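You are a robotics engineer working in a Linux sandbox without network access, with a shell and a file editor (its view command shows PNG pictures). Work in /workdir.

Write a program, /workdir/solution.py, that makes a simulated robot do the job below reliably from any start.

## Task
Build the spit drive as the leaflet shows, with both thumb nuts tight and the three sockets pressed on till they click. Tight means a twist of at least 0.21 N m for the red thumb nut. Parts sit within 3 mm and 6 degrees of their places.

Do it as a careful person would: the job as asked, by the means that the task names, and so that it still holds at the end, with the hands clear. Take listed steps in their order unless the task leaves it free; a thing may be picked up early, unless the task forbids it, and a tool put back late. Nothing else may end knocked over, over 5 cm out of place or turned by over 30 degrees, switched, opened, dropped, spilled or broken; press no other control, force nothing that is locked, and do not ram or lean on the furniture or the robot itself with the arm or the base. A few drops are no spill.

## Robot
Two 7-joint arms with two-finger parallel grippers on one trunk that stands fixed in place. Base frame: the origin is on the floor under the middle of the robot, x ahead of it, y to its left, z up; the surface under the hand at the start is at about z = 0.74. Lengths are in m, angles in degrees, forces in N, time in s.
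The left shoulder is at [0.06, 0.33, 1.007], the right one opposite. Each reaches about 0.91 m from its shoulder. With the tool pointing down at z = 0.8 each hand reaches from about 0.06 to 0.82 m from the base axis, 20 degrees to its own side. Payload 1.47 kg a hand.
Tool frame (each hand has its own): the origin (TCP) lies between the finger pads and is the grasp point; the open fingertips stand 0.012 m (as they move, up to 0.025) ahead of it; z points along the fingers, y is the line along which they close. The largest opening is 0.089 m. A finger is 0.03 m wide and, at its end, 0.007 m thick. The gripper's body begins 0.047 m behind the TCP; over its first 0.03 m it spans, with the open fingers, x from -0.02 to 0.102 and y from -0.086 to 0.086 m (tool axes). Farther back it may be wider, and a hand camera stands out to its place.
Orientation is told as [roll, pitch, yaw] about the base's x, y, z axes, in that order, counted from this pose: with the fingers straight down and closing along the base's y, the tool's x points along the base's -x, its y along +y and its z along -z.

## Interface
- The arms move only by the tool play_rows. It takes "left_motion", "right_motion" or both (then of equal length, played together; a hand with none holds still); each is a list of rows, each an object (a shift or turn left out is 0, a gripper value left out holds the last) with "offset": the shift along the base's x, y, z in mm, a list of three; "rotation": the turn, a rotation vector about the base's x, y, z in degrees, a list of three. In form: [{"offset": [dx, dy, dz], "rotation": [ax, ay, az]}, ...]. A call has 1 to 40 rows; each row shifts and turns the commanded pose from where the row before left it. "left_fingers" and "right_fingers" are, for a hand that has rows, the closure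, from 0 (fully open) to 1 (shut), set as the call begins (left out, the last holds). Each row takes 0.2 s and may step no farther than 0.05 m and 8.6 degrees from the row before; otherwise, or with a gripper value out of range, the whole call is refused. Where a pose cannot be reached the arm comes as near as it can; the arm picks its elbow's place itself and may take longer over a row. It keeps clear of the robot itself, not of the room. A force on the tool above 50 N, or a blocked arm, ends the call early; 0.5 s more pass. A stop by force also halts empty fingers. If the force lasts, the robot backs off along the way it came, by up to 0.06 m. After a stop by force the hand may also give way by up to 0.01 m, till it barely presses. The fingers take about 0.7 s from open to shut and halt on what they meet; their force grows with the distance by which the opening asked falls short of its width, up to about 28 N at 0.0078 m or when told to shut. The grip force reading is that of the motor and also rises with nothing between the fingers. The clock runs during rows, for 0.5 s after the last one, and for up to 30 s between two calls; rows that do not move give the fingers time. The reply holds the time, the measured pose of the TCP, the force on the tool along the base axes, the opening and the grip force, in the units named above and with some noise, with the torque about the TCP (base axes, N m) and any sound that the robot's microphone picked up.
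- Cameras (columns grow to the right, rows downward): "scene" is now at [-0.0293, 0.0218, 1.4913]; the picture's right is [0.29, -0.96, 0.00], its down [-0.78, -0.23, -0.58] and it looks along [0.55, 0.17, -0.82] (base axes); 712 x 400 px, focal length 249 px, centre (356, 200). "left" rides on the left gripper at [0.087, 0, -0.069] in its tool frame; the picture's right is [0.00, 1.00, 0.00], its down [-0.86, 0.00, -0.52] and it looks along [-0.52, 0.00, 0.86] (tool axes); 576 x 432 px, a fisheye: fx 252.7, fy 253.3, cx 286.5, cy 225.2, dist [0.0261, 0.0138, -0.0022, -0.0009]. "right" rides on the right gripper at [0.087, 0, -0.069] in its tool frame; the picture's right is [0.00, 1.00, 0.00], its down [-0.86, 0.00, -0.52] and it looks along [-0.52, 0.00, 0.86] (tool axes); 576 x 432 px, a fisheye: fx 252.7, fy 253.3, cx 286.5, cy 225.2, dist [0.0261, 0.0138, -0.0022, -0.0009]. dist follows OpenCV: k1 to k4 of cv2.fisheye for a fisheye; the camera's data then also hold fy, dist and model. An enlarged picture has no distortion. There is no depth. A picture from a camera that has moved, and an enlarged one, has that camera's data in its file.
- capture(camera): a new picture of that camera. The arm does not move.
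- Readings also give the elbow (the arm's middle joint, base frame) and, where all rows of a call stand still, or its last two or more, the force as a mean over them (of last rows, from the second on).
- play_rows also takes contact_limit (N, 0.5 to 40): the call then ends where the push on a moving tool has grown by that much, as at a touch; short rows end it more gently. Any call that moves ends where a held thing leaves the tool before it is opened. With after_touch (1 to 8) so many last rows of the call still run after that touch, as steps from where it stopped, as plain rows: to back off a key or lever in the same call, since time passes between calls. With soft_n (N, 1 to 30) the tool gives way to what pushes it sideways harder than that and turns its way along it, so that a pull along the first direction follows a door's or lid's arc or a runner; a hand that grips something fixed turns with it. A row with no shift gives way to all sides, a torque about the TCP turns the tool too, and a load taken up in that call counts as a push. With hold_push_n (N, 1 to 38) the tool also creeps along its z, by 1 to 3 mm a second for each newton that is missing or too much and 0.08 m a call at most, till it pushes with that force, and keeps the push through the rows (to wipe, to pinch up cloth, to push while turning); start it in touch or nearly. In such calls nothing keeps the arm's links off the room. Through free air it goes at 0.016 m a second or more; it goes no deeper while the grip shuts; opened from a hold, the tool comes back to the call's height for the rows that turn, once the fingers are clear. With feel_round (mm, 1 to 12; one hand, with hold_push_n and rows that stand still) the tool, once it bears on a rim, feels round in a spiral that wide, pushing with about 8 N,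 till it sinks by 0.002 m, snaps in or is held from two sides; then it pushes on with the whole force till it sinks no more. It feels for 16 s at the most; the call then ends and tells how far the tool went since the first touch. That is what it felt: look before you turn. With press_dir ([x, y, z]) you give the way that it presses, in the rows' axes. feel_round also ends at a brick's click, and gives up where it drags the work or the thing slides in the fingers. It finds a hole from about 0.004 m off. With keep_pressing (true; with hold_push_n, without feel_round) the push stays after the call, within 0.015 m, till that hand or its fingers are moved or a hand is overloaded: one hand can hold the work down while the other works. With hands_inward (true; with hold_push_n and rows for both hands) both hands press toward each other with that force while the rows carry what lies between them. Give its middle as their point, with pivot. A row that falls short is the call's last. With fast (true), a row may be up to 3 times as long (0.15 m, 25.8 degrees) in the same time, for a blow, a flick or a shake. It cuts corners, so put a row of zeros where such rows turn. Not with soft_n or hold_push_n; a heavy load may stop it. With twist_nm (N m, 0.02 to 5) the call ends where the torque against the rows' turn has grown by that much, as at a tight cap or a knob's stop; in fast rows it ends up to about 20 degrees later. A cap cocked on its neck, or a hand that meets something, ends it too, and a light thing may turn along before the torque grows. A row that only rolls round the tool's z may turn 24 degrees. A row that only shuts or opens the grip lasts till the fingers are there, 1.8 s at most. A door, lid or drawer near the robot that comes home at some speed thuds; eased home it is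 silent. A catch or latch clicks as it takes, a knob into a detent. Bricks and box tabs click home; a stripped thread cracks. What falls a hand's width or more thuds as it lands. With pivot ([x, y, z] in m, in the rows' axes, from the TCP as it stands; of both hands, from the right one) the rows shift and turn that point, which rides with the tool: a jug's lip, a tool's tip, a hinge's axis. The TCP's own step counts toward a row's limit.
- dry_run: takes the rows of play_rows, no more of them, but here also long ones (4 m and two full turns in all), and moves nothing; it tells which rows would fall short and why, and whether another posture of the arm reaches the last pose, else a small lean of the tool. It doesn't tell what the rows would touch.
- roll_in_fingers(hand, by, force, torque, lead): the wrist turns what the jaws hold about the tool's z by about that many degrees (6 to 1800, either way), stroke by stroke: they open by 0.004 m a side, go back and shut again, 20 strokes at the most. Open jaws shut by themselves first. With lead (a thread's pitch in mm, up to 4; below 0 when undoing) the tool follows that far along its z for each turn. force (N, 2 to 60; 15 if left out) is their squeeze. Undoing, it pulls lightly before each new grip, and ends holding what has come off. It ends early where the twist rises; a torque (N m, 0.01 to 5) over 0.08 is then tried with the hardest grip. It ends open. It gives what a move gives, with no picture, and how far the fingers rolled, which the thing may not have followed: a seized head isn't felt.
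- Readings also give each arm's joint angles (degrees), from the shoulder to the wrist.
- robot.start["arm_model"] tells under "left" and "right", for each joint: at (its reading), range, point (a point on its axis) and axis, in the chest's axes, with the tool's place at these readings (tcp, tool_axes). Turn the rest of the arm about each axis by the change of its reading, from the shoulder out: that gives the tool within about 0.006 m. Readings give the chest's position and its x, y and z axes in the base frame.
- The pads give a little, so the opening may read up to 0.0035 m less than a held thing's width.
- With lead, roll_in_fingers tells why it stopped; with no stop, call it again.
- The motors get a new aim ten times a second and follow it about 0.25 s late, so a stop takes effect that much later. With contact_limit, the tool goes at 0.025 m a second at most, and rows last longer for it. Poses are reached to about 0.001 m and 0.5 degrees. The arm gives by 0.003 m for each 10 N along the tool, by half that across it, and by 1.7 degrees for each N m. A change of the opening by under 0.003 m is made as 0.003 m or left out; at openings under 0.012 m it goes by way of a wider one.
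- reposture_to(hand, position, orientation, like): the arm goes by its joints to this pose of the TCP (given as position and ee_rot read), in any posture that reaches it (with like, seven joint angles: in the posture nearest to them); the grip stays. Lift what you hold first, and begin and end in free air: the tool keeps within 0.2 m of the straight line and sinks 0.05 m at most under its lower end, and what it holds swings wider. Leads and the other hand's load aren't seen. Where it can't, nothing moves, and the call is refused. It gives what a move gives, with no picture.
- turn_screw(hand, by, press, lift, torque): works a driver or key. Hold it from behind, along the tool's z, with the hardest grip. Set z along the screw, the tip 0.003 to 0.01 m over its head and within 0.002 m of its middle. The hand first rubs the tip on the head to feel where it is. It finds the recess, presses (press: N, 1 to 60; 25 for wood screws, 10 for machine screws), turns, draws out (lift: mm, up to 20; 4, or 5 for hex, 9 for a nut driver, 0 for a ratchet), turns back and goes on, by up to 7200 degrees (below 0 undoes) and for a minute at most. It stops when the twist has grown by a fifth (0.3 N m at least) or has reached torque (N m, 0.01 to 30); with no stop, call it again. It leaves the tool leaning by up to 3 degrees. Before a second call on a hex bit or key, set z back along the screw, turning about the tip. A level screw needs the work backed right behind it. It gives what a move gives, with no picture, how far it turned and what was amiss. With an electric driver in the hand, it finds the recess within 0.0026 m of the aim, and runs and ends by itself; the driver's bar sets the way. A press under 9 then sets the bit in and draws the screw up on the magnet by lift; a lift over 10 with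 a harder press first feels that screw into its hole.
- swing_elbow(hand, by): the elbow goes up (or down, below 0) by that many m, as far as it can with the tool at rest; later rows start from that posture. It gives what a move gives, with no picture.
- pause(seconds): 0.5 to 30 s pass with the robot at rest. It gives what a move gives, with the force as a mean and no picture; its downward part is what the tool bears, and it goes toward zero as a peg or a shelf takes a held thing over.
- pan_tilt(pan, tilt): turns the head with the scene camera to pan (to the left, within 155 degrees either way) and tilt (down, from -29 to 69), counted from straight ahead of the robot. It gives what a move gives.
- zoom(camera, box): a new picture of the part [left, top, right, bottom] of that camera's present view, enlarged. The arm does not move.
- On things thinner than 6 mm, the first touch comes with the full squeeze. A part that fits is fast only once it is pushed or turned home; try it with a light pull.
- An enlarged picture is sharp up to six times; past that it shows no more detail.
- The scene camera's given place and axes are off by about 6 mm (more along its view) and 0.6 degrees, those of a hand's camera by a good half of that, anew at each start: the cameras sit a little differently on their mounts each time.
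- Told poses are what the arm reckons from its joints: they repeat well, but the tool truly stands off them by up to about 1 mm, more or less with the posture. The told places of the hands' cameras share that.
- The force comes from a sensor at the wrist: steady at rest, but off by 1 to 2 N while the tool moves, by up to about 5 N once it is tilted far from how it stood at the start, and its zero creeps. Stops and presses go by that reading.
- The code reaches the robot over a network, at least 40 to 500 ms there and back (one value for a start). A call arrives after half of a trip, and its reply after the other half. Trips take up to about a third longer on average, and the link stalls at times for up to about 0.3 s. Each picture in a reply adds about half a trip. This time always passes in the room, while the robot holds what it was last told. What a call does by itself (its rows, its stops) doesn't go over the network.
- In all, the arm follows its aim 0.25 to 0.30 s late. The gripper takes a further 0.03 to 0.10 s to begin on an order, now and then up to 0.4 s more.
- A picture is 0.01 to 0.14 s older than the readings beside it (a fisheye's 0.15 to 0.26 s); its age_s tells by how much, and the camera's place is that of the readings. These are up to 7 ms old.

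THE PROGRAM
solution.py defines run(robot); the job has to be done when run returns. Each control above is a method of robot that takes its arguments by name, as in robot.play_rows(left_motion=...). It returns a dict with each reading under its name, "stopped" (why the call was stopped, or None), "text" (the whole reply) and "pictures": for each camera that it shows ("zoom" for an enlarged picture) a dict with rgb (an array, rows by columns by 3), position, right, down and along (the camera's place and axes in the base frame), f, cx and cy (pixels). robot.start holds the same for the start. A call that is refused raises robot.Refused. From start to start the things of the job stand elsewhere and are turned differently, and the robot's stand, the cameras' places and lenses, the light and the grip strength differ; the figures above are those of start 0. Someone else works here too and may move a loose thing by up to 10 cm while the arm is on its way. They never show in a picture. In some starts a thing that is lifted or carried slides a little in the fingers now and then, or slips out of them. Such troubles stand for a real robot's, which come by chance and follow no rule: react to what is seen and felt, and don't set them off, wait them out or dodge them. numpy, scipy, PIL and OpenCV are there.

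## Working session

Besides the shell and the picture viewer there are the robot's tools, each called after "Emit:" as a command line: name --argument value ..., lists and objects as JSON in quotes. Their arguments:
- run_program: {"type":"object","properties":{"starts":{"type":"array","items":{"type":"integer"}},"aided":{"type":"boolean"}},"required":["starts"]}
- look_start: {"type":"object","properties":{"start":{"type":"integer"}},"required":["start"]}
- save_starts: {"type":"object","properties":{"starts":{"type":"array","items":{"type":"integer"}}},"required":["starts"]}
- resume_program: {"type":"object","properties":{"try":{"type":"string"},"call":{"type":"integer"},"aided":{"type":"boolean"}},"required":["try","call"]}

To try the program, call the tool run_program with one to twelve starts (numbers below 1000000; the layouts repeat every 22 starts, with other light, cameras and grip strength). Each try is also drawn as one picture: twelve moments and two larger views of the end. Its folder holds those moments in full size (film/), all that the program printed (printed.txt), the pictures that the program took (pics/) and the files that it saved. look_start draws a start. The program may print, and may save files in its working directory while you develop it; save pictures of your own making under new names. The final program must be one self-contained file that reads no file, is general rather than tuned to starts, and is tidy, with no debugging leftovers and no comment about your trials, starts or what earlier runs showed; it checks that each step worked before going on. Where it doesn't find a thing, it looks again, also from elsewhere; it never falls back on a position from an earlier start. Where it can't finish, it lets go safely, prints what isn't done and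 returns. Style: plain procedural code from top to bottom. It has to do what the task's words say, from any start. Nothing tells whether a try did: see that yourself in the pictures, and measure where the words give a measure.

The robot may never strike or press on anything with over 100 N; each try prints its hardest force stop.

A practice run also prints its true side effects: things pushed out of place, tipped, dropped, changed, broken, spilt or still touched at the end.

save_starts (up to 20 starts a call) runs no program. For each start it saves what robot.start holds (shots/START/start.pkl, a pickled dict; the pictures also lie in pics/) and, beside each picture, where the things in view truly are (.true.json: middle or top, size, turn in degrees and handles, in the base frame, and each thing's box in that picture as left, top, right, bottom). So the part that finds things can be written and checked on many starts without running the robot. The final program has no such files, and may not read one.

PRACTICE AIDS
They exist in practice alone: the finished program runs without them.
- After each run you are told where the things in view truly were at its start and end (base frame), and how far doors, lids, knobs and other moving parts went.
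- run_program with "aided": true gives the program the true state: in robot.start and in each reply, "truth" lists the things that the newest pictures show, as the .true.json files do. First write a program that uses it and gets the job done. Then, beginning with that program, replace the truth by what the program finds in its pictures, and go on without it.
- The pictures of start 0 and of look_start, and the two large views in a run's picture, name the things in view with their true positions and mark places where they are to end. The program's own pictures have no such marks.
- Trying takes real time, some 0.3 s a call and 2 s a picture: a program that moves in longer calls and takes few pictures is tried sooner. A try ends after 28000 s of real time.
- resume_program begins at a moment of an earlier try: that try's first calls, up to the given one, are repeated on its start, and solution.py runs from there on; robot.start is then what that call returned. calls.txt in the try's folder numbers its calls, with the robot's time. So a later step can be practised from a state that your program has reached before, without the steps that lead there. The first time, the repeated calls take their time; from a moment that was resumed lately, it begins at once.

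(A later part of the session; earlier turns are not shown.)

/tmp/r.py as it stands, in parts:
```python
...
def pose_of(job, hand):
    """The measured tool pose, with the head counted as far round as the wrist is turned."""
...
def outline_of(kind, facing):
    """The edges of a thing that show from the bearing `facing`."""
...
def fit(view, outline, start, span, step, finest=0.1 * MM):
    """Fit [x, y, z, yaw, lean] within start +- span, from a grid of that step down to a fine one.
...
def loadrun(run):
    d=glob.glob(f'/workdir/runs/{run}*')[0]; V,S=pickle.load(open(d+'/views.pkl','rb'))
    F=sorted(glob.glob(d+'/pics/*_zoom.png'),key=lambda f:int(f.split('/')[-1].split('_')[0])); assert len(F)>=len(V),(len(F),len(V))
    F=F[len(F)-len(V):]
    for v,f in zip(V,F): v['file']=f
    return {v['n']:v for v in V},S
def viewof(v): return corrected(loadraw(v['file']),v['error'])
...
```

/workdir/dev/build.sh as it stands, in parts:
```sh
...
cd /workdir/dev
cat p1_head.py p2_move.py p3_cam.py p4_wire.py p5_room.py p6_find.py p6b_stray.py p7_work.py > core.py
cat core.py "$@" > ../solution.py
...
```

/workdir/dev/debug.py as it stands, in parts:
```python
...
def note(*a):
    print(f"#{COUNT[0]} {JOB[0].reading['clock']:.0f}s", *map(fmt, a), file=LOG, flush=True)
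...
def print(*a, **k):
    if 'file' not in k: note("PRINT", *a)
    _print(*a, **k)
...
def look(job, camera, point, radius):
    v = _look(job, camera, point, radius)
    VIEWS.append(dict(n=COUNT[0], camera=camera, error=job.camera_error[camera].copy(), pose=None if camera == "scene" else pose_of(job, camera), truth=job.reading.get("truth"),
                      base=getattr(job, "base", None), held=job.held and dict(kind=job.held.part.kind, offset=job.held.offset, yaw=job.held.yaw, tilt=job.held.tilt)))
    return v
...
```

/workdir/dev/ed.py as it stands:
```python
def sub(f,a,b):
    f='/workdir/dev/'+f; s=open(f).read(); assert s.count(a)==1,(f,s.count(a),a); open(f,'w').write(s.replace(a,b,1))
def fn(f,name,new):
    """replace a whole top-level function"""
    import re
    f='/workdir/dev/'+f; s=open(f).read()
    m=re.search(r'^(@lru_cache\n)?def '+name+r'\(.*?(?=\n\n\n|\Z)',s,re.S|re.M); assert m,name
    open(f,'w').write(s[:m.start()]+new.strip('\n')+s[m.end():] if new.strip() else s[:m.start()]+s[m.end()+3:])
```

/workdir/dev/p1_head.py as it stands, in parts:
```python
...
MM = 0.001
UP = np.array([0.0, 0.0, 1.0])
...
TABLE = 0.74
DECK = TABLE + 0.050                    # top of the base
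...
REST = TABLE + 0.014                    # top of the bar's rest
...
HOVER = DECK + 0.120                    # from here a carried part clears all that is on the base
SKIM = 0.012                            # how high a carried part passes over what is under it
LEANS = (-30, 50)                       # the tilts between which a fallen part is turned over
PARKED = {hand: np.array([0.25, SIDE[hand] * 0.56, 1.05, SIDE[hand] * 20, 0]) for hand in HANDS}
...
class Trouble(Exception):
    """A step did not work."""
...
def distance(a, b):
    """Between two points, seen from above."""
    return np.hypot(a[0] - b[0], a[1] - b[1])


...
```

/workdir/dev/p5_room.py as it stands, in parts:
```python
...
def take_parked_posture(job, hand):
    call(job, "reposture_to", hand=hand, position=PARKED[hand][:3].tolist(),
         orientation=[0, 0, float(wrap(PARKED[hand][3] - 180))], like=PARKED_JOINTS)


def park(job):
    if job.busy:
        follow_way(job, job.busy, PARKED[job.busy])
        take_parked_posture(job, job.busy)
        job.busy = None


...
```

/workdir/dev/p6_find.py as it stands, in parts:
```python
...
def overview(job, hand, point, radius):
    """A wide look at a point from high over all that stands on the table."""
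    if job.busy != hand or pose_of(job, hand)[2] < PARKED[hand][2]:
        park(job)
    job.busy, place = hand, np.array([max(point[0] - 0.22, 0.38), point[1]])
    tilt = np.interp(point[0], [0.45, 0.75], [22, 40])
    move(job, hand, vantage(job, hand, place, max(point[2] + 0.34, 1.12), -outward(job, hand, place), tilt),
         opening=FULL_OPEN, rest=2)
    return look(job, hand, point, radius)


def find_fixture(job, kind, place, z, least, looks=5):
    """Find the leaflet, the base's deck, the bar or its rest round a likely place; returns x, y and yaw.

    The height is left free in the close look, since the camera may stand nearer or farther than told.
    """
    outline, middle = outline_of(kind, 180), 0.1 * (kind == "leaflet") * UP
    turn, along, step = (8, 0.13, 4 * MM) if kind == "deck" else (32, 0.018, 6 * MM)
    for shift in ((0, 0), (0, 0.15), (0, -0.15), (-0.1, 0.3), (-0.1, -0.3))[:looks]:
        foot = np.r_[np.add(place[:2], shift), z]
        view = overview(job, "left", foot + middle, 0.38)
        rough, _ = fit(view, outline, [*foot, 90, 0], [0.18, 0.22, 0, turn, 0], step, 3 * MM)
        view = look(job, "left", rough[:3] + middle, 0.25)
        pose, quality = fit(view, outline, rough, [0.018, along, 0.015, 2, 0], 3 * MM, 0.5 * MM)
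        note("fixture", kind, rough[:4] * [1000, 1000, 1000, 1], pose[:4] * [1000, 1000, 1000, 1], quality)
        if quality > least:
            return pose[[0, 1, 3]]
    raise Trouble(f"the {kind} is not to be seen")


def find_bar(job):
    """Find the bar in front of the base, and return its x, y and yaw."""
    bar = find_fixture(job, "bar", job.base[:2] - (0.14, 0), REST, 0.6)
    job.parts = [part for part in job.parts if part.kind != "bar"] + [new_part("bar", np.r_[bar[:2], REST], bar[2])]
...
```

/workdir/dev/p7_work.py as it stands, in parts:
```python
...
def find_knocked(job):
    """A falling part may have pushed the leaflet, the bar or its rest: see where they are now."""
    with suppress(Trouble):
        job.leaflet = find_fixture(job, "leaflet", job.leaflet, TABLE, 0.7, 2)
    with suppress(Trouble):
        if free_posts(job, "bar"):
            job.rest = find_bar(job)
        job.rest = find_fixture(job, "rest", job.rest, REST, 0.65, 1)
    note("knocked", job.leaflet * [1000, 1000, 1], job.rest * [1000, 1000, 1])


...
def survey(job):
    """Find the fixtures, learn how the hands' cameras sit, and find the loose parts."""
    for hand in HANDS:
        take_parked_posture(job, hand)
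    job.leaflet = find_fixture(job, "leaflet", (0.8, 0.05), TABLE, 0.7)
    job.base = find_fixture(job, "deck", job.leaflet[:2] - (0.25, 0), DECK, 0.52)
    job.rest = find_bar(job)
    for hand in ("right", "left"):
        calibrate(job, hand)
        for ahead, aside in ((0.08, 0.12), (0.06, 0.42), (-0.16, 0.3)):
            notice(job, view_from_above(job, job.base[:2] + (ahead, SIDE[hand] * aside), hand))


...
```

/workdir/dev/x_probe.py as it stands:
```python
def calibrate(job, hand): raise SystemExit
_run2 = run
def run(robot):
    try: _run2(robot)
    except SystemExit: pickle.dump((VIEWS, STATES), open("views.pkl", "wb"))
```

```bash
cd /workdir/dev; python3 - <<'E'
from ed import *
fn('p6_find.py','find_fixture','''def find_fixture(job, kind, place, z, least, looks=5):
    """Find the leaflet, the base's deck, the bar or its rest round a likely place; returns x, y and yaw.

    It is sought strip by strip, so that the table's strong edge doesn't hide a faint one. The height is
    left free, since the camera may stand nearer or farther than told.
    """
    outline, middle = outline_of(kind, 180), 0.1 * (kind == "leaflet") * UP
    turn, along, step = (8, 0.13, 3 * MM) if kind == "deck" else (32, 0.012, 5 * MM)
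    for aside in (0, 0.15, -0.15, 0.3, -0.3)[:looks]:
        x, y = place[0], place[1] + aside
        view = overview(job, "left", [x, y, z] + middle, 0.38)
        strips = [fit(view, outline, [x + ahead, y, z, 90, 0], [0.015, 0.22, 0, turn, 0], step, step)[0]
                  for ahead in np.linspace(-0.15, 0.15, 11)]
        rough, _ = max((fit(view, outline, pose, [0.006, 0.006, 0.015, 2, 0], 3 * MM, MM) for pose in strips),
                       key=lambda found: found[1])
        view = look(job, "left", rough[:3] + middle, 0.25)
        pose, quality = fit(view, outline, rough, [0.012, along, 0.012, 2, 0], 3 * MM, 0.5 * MM)
        note("fixture", kind, rough[:4] * [1000, 1000, 1000, 1], pose[:4] * [1000, 1000, 1000, 1], quality)
        if quality > least:
            return pose[[0, 1, 3]]
    raise Trouble(f"the {kind} is not to be seen")
''')
sub('p7_work.py','job.leaflet[:2] - (0.25, 0), DECK, 0.52)','job.leaflet[:2] - (0.22, 0), DECK, 0.52)')
fn('p5_room.py','park','''def park(job):
    if job.busy:
        (move if is_high(job, job.busy) else follow_way)(job, job.busy, PARKED[job.busy])
        take_parked_posture(job, job.busy)
        job.busy = None
''')
sub('p5_room.py','def park(job):','''def is_high(job, hand):
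    """Whether a hand is over all that may stand on the table."""
    return pose_of(job, hand)[2] > HIGH - 0.01


def park(job):''')
sub('p6_find.py','if job.busy != hand or pose_of(job, hand)[2] < PARKED[hand][2]:','if job.busy != hand or not is_high(job, hand):')
sub('p6_find.py','max(point[2] + 0.34, 1.12)','max(point[2] + 0.34, HIGH)')
sub('p1_head.py','''SKIM = 0.012 ''','''HIGH = 1.12                             # from here the hand clears the leaflet, too
SKIM = 0.012 ''')
E
./build.sh debug.py x_probe.py; cat > /tmp/t.py <<'E'
exec(open('/workdir/dev/t_s2.py').read())
import re
for d in sorted(glob.glob('/workdir/runs/04[45]_*')):
    run=d.split('/')[-1]
    V,S=loadrun(run); out=[]
    for l in open(d+'/log.txt'):
        m=re.match(r'#(\d+) \S+ fixture (leaflet|bar|rest) \[(.*?)\] \[(.*?)\] (\S+)',l)
        if not m: continue
        n,kind=int(m[1])-1,m[2]; old=np.array(m[4].split(),float); z=TABLE if kind=='leaflet' else REST
        view=viewof(V[n]); y=V[n]['pose'][1]; x=0.8 if kind=='leaflet' else old[0]/1000+0.03; outline=outline_of(kind,180); t=time.time()
        strips = [fit(view, outline, [x + ahead, y, z, 90, 0], [0.015, 0.22, 0, 32, 0], 5*MM, 5*MM)[0] for ahead in np.linspace(-0.15, 0.15, 11)]
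        R=[fit(view, outline, pose, [0.006, 0.006, 0.015, 2, 0], 3 * MM, MM) for pose in strips]
        p,q=max(R,key=lambda f:f[1]); bad=max(q2 for p2,q2 in R if distance(p,p2)>.02)
        out.append(f"{kind[0]} d{distance(p*1000,old):.0f} {q:.2f}/{bad:.2f} ({m[5]}) {time.time()-t:.0f}s")
    print(run,' | '.join(out))
E
./off.sh /tmp/t.py
```

```text
044_start22 l d3 0.97/0.44 (0.93) 1s | b d0 0.89/0.49 (0.93) 1s
044_start27 l d6 0.96/0.61 (0.97) 1s | b d0 0.87/0.47 (0.91) 1s
044_start45 l d6 0.97/0.55 (0.98) 1s | b d0 0.92/0.41 (0.94) 1s
044_start46 l d1 0.93/0.57 (0.99) 1s | b d0 0.92/0.52 (0.95) 2s
044_start54 l d7 0.90/0.48 (0.95) 1s | b d1 0.80/0.47 (0.87) 1s
044_start55 l d0 0.98/0.43 (0.98) 1s | b d0 0.94/0.41 (0.97) 2s
045_start22 l d0 0.97/0.44 (0.92) 1s
045_start26 l d7 0.90/0.58 (0.98) 1s
045_start27 l d6 0.97/0.59 (0.94) 1s | b d0 0.88/0.48 (0.92) 1s | l d7 0.97/0.39 (0.97) 1s | r d0 0.91/0.31 (0.94) 1s | l d7 0.97/0.44 (0.97) 1s | r d1 0.91/0.29 (0.94) 1s
045_start28 l d7 0.98/0.41 (0.94) 1s | b d0 0.86/0.49 (0.91) 1s | l d3 0.98/0.50 (0.97) 1s | b d1 0.86/0.49 (0.92) 1s | r d8 0.32/0.24 (0.34) 1s
045_start30 l d1 0.98/0.55 (0.98) 1s | b d1 0.85/0.29 (0.92) 1s
045_start38 l d5 0.98/0.40 (0.96) 1s | b d0 0.85/0.47 (0.91) 1s
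045_start40 l d6 0.98/0.42 (0.97) 1s | b d0 0.88/0.31 (0.92) 1s | l d5 0.97/0.46 (0.98) 1s | r d0 0.91/0.35 (0.95) 1s
045_start54 l d1 0.90/0.50 (0.94) 1s | b d0 0.81/0.47 (0.87) 1s
```

```bash
cd /workdir; ls; ls dev; wc -l dev/p*.py solution.py; cat dev/build.sh
```

```text
dev
pics
runs
shots
solution.py
start0
build.sh
core.py
core_v1.py
core_v2.py
core_v7a.py
dbg.py
debug.py
e1.py
e2.py
e3.py
e4.py
e5.py
e6.py
e7.py
e8.py
e9.py
ed.py
frac.txt
grid.py
lg.py
lg.sh
lg2.sh
lib0.py
ls.sh
off.sh
old_p5.py
old_p7.py
p1_head.py
p2_move.py
p3_cam.py
p4_wire.py
p5_room.py
p6_find.py
p6b_stray.py
p7_work.py
parts_tmp.py
res.sh
show.py
t_cal.py
t_eval.py
t_ex.py
t_s2.py
t_stray.py
t_v.py
t_var.py
vis0.py
x1.npy
x_bar.py
x_cal.py
x_drop.py
x_elbow.py
x_nut.py
x_probe.py
x_prof.py
x_resume.py
x_slip.py
x_survey.py
x_under.py
   155 dev/p1_head.py
    80 dev/p2_move.py
    37 dev/p3_cam.py
   190 dev/p4_wire.py
   250 dev/p5_room.py
   234 dev/p6_find.py
   248 dev/p6b_stray.py
   669 dev/p7_work.py
     2 dev/parts_tmp.py
  1928 solution.py
  3793 total
#!/bin/bash
cd /workdir/dev
cat p1_head.py p2_move.py p3_cam.py p4_wire.py p5_room.py p6_find.py p6b_stray.py p7_work.py > core.py
cat core.py "$@" > ../solution.py
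python3 -m py_compile ../solution.py && rm -rf ../__pycache__
```

```bash
cd /workdir/dev; cat x_probe.py; cat debug.py; cat p1_head.py p2_move.py p3_cam.py
```

```text
def calibrate(job, hand): raise SystemExit
_run2 = run
def run(robot):
    try: _run2(robot)
    except SystemExit: pickle.dump((VIEWS, STATES), open("views.pkl", "wb"))


# ======== dev only
import pickle, time, traceback
np.set_printoptions(precision=3, suppress=True, linewidth=200)
LOG = open("log.txt", "w"); JOB = [None]; VIEWS = []; T0 = time.time(); TRUTH = {}
NAME = {"large brass gear": "brass gear", "small white gear": "white gear", "spacer sleeve": "sleeve", "red thumb nut": "thumb nut", "black spit socket": "socket", "blue bearing bar": "bar"}
COUNT = [0]
def fmt(a):
    if isinstance(a, (float, np.floating)): return f"{a:.2f}"
    return str(a)
def note(*a):
    print(f"#{COUNT[0]} {JOB[0].reading['clock']:.0f}s", *map(fmt, a), file=LOG, flush=True)
_print = print
def print(*a, **k):
    if 'file' not in k: note("PRINT", *a)
    _print(*a, **k)
_call = call
def call(job, control, **arguments):
    JOB[0] = job; COUNT[0] += 1
    try: r = _call(job, control, **arguments)
    except job.robot.Refused as e:
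        COUNT[0] -= 1; note("  REFUSED", control, e); raise
    if control not in ("zoom", "capture", "pan_tilt"):
        h = arguments.get("hand") or ("left" if "left_motion" in arguments else "right")
        opts = {k: (round(v, 2) if isinstance(v, float) else v) for k, v in arguments.items() if "motion" not in k and k not in ("position", "orientation", "like", "press_dir")}
        p = pose_of(job, h); extra = [l for l in r["text"].split("\n") if l.startswith(("heard", "stopped"))]
        note("   .", control[:4], h[0], len(arguments.get(h + "_motion", [])), opts, np.round(p * [1000, 1000, 1000, 1, 1], 1), "F", job.reading[h + "_force"], "w", job.reading[h + "_opening"], "J", np.round(job.reading[h + "_joint angles"]).astype(int), [e[:110] for e in extra] or "")
    return r
_look = look
def look(job, camera, point, radius):
    v = _look(job, camera, point, radius)
    VIEWS.append(dict(n=COUNT[0], camera=camera, error=job.camera_error[camera].copy(), pose=None if camera == "scene" else pose_of(job, camera), truth=job.reading.get("truth"),
                      base=getattr(job, "base", None), held=job.held and dict(kind=job.held.part.kind, offset=job.held.offset, yaw=job.held.yaw, tilt=job.held.tilt)))
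    return v
def state(job):
    return {k: v for k, v in vars(job).items() if k not in ("robot", "lens", "reading")}
_move_part = move_part
def move_part(job, kind, turn):
    STATES[COUNT[0]] = pickle.dumps(state(job))
    note("== move_part", kind, turn)
    return _move_part(job, kind, turn)
STATES = {}
_notice = notice
def notice(job, view):
    _notice(job, view)
    note("  parts", " ".join(f"{p.kind[:2]}({p.foot[0]*1000:.0f},{p.foot[1]*1000:.0f},{p.quality:.2f})" for p in job.parts if p.post is None))
_run = run
def run(robot):
    try: _run(robot)
    except Exception: note("EXC", traceback.format_exc()); _print(traceback.format_exc()[-300:])
    note("END real", time.time() - T0)
    pickle.dump((VIEWS, STATES), open("views.pkl", "wb"))
_wind_up = wind_up
def wind_up(job):
    T = job.reading.get("truth") or []
    if T and job.busy:
        call(job, "capture", camera="scene"); T = job.reading.get("truth") or T
    note("tilts", *[f"{t['name'].split()[-1][:3]}{t['tilt']}" for t in T if t["name"] in NAME])
    _wind_up(job)
"""Build the spit drive: gears, sleeves, bearing bar, thumb nuts and sockets, in the leaflet's order.

Lengths are in m and angles in degrees. A tool pose is [x, y, z, head, tilt]: head is the bearing
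of the camera's side of the gripper, tilt the lean of the fingers from straight down toward head.
A sixth value, where given, is their lean to the left of that.
"""
from contextlib import suppress
from functools import lru_cache
from types import SimpleNamespace

import cv2
import numpy as np
from scipy.optimize import least_squares
from scipy.spatial import Delaunay
from scipy.spatial.transform import Rotation

MM = 0.001
UP = np.array([0.0, 0.0, 1.0])
HANDS = ("left", "right")
SIDE = {"left": 1, "right": -1}

TABLE = 0.74
DECK = TABLE + 0.050                    # top of the base
PITCH = 0.0566                          # from pin to pin
STUD = 0.178                            # from the middle pin to a stud
POSTS = np.array([-STUD, -2 * PITCH, -PITCH, 0, PITCH, 2 * PITCH, STUD])
POST_TOPS = DECK + MM * np.array([50, 20, 20, 20, 20, 20, 50])
BASE_HALF = (0.199, 0.049)
BAR_HALF = (0.195, 0.020)
REST = TABLE + 0.014                    # top of the bar's rest
REST_HALF, REST_ENDS = (0.146, 0.007), (0.007, 0.035)   # half sizes of its spine and of the blocks at its ends
LEAFLET_HALF, LEAFLET_HEIGHT, LEAFLET_LEAN, LEAFLET_FOOT = 0.21, 0.265, 0.152, 0.193


def kind_of(posts, seat, period, width, floor, *tiers):
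    """Sizes in mm: the foot's height over the deck when home, the width that is gripped, how low over
    the foot the fingertips go, and the shape as (radius, bottom, top) tiers. The yaw repeats every period."""
    radius, bottom, top = MM * np.array(max(tiers))
    return SimpleNamespace(posts=posts, seat=DECK + seat * MM, period=period, width=width * MM, floor=floor * MM,
                           tiers=np.array(tiers) * MM, height=tiers[-1][2] * MM,
                           radius=radius, waist=(bottom + top) / 2, face=top)


KINDS = {  # in the leaflet's order
    "brass gear": kind_of((1, 3, 5), 0, 18, 20, 13, (38, 0, 10), (10, 10, 35), (6, 35, 46)),
    "white gear": kind_of((2, 4), 0, 30, 20, 12.5, (24, 0, 10), (10, 10, 24)),
    "sleeve": kind_of((0, 6), 0, 0, 19, 6, (9.5, 0, 26)),
    "bar": kind_of((3,), 26, 180, 40, -4.5, (20, 0, 8)),
    "thumb nut": kind_of((0, 6), 34, 0, 30, 5, (9, 0, 5.5), (15, 5.5, 19)),
    "socket": kind_of((1, 3, 5), 35, 90, 27, 8, (13.5, 0, 32)),
}
TEETH = {"brass gear": (20, [(30.6, 2.4), (33.3, 2.3), (35.9, 1.6), (38.3, 0.7)]),   # count, and (radius, half width)
         "white gear": (12, [(16.2, 2.6), (19, 2.5), (21.6, 1.8), (24, 0.7)])}       # along a flank, in mm

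FULL_OPEN = 0.0889
PLAY = 0.010                            # how much wider than a part the fingers open
FINGER = 0.015                          # its thickness
SLANT = 12                              # of the fingers that reach under the deck's edge
TOUCH = 5                               # N; a push that ends a careful move
FIRM = 41                               # N; the most that a socket is pressed with
FULL_STRETCH = 0.632                    # from the shoulder to the wrist
WRIST_RANGE = 155                       # of the head, either way from outward
TILTS = (0, 4, 8, 13, 18, 24, 30, 36, 42, -4, -8, -13)
GRIPS = ([(tilt, shift, 0) for tilt in TILTS for shift in (0, 0.007, -0.007)]   # the pads may stand ahead or behind,
         + [(tilt, 0, 0.006) for tilt in (0, 4, -4)])                           # or higher than usual
HOVER = DECK + 0.120                    # from here a carried part clears all that is on the base
HIGH = 1.12                             # from here the hand clears the leaflet, too
SKIM = 0.012                            # how high a carried part passes over what is under it
LEANS = (-30, 50)                       # the tilts between which a fallen part is turned over
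PARKED = {hand: np.array([0.25, SIDE[hand] * 0.56, 1.05, SIDE[hand] * 20, 0]) for hand in HANDS}
PARKED_JOINTS = [-50, -35, 0, 135, 0, 80, -30]   # with the elbow straight up

MAP_CELL, MAP_CORNER, MAP_SHAPE = 0.002, np.array([0.0, -0.9]), (650, 900)
SPOTTED = {"brass gear": 0.17, "white gear": 0.5, "thumb nut": 0.55, "socket": 0.62, "sleeve": 0.5}  # least quality
SURE = {"brass gear": 0.3, "white gear": 0.5, "thumb nut": 0.55, "socket": 0.55, "sleeve": 0.5, "bar": 0.5}
ON_POST = 0.42                          # least quality where a post or the fingers hide some of a part
STANDS_OFF = {"thumb nut": 0.0073, "socket": 0.005}   # over their seats, till they are screwed or pressed on
TIGHT = 0.35                            # N m; well over the 0.21 that is asked
LEAD = 0.00125
SIGHTS = ((2, -115, 0.96), (-1, -70, 0.885), (3, -25, 0.89), (0, 25, 0.96), (3, 70, 0.96), (-1, 115, 0.89),
          (2, 90, 0.92), (1, 0, 0.92), (2, -90, 0.92))   # post (from the middle to the hand's side), turn, height
SIDES = ((0, 0), (130, -10), (-130, -10), (70, 0), (-70, 0), (160, -22), (-160, -22), (100, -22), (-100, -22),
         (35, -22), (-35, -22))           # turn and tilt, to look at one place from several sides
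SEARCH_PLACES = [(ahead, side * aside, turn) for turn in (0, 70) for side in (1, -1)
                 for ahead, aside in ((0.1, 0.12), (0.1, 0.42), (-0.16, 0.42), (-0.16, 0.12))]


class Trouble(Exception):
    """A step did not work."""


# ---------------------------------------------------------------- geometry

def bearing(v):
    return np.degrees(np.arctan2(v[1], v[0]))


def toward(angle):
    return np.array([np.cos(np.radians(angle)), np.sin(np.radians(angle))])


def distance(a, b):
    """Between two points, seen from above."""
    return np.hypot(a[0] - b[0], a[1] - b[1])


def wrap(angle, period=360.0):
    return (angle + period / 2) % period - period / 2


def turn_z(angle):
    c, s = toward(angle)
    return np.array([[c, -s, 0], [s, c, 0], [0, 0, 1]])


def turn_y(angle):
    c, s = toward(angle)
    return np.array([[c, 0, s], [0, 1, 0], [-s, 0, c]])


def tool_axes(head, tilt, roll=0.0):
    c, s = toward(tilt)
    turn = Rotation.from_euler("ZX", [head, roll], degrees=True).as_matrix()
    return turn @ np.array([[c, 0, s], [0, -1, 0], [s, 0, -c]])


def tip_depth(opening):
    """How far the fingertips stand ahead of the TCP."""
    return MM * np.interp(opening / MM, [0, 22, 34, 44, 67, 89], [25.4, 25.2, 24.6, 23.6, 19.4, 12.1])


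def wrist_distance(job, hand, positions, pointings):
    """How far the wrist is from the shoulder with the TCP at these positions, pointing these ways."""
    ways = positions - 0.247 * pointings - job.shoulder[hand]
    along = np.sum(ways * pointings, axis=-1)
    return np.hypot(along, np.sqrt(np.sum(ways * ways, axis=-1) - along ** 2) - 0.076)


def stretch(job, hand, pose):
    return wrist_distance(job, hand, pose[:3], tool_axes(*pose[3:])[:, 2])


def outward(job, hand, point):
    """The bearing from a shoulder to a point: with this head the last joint is in mid range."""
    return bearing(np.asarray(point[:2]) - job.shoulder[hand][:2])


def nearer_hand(job, point):
    return min(HANDS, key=lambda hand: distance(job.shoulder[hand], point) - 0.01 * (hand == job.busy))


def post_top(job, index):
    return np.r_[job.base[:2] + POSTS[index] * toward(job.base[2]), POST_TOPS[index]]


# ---------------------------------------------------------------- moving

def call(job, control, **arguments):
    """Use a control of the robot and keep its readings."""
    reply = getattr(job.robot, control)(**arguments)
    job.reading.update({key: value for key, value in reply.items() if key != "pictures"})
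    return reply


def measured_axes(job, hand):
    turn = Rotation.from_euler("xyz", job.reading[hand + "_ee_rot"], degrees=True)
    return turn.as_matrix() @ np.diag([-1.0, 1.0, -1.0])


def pose_of(job, hand):
    """The measured tool pose, with the head counted as far round as the wrist is turned."""
    position = np.array(job.reading[hand + "_position"])
    axes = measured_axes(job, hand)
    rough = outward(job, hand, position) + SIDE[hand] * job.reading[hand + "_joint angles"][6]
    head = rough + wrap(bearing(axes[:, 1]) + 90 - rough)
    return np.r_[position, head, np.degrees(np.arcsin(axes[2, 0]))]


def opening_of(job, hand):
    return job.reading[hand + "_opening"]


def poses_between(start, goal, step, turn):
    change = goal - start
    count = max(np.linalg.norm(change[:3]) / step, np.linalg.norm(change[3:]) / turn, 1)
    count = int(np.ceil(count))
    return [start + change * k / count for k in range(1, count + 1)]


def closure(opening):
    return float(np.clip(1 - opening / FULL_OPEN, 0, 1))


def row_of(step):
    """A row from a shift in mm and a rotation vector."""
    return {"offset": step[:3].tolist(), "rotation": step[3:].tolist()}


def move(job, hand, *goals, step=0.04, turn=8.0, rest=0, opening=None, **options):
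    """Go through the goals in straight lines; returns why the arm stopped early, or None."""
    if opening is not None:
        options[hand + "_fingers"] = closure(opening)
    pose, axes = pose_of(job, hand), measured_axes(job, hand)
    pose, rows = np.r_[pose, -np.degrees(np.arcsin(axes[2, 1]))], []
    for goal in goals:
        for ahead in poses_between(pose, np.r_[goal, 0][:6], step, turn):
            axes_ahead = tool_axes(*ahead[3:])
            rotation = Rotation.from_matrix(axes_ahead @ axes.T).as_rotvec(degrees=True)
            rows.append(row_of(np.r_[(ahead[:3] - pose[:3]) / MM, rotation]))
            pose, axes = ahead, axes_ahead
    rows += [{}] * rest
    for first in range(0, len(rows), 40):
        reply = call(job, "play_rows", **{hand + "_motion": rows[first:first + 40]}, **options)
        if reply["stopped"]:
            return reply["stopped"]
    return "the arm does not reach there" if np.linalg.norm(pose_of(job, hand)[:3] - pose[:3]) > 0.008 else None


def set_fingers(job, hand, opening):
    """Drive the fingers to an opening; 0 grips with full force."""
    call(job, "play_rows", **{hand + "_motion": [{}], hand + "_fingers": closure(opening)})


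def settle(job, hand, goal):
    """Take out what the arm is still off a pose."""
    for _ in range(3):
        miss = abs(pose_of(job, hand) - goal)
        if miss[:2].max() > 0.4 * MM or miss[3:].max() > 0.25:
            move(job, hand, goal, contact_limit=TOUCH)


def raised(pose, height):
    return pose + np.r_[height * UP, 0, 0]


# ---------------------------------------------------------------- pictures

def camera_axes(picture):
    return np.column_stack([picture["right"], picture["down"], picture["along"]])


def corrected(picture, error):
    """A picture with its camera's mounting error (shift and turn, in camera axes) taken out."""
    axes = camera_axes(picture)
    return SimpleNamespace(rgb=picture["rgb"], f=picture["f"], centre=np.array([picture["cx"], picture["cy"]]),
                           position=picture["position"] + axes @ error[:3],
                           axes=axes @ Rotation.from_rotvec(error[3:]).as_matrix(), raw=picture, edges={})


def project(view, points):
    seen = (points - view.position) @ view.axes
    return view.centre + view.f * seen[..., :2] / np.maximum(seen[..., 2:], 1e-3)


def in_picture(view, points, border):
    pixels = project(view, points)
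    return np.all((pixels > border) & (pixels < np.array(view.rgb.shape[1::-1]) - 1 - border), axis=-1)


def look(job, hand, point, radius):
    """An enlarged picture, by a hand's camera, of what lies within the radius of a point."""
    lens, tool, (place, turn) = job.lens[hand], measured_axes(job, hand), job.mount[hand]
    ray = (np.asarray(point) - pose_of(job, hand)[:3] - tool @ place) @ tool @ turn
    off_axis, spread = np.arctan2(np.hypot(*ray[:2]), ray[2]), np.arctan2(radius, np.linalg.norm(ray))
    middle = np.array([lens["cx"], lens["cy"]]) + lens["f"] * off_axis * toward(bearing(ray))
    size = np.array(lens["rgb"].shape[1::-1]) - 1
    half = np.clip(lens["f"] * spread, 25, size / 2)
    middle = np.clip(middle, half, size - half)
    reply = call(job, "zoom", camera=hand, box=np.r_[middle - half, middle + half].round().tolist())
    return corrected(reply["pictures"]["zoom"], job.camera_error[hand])
```

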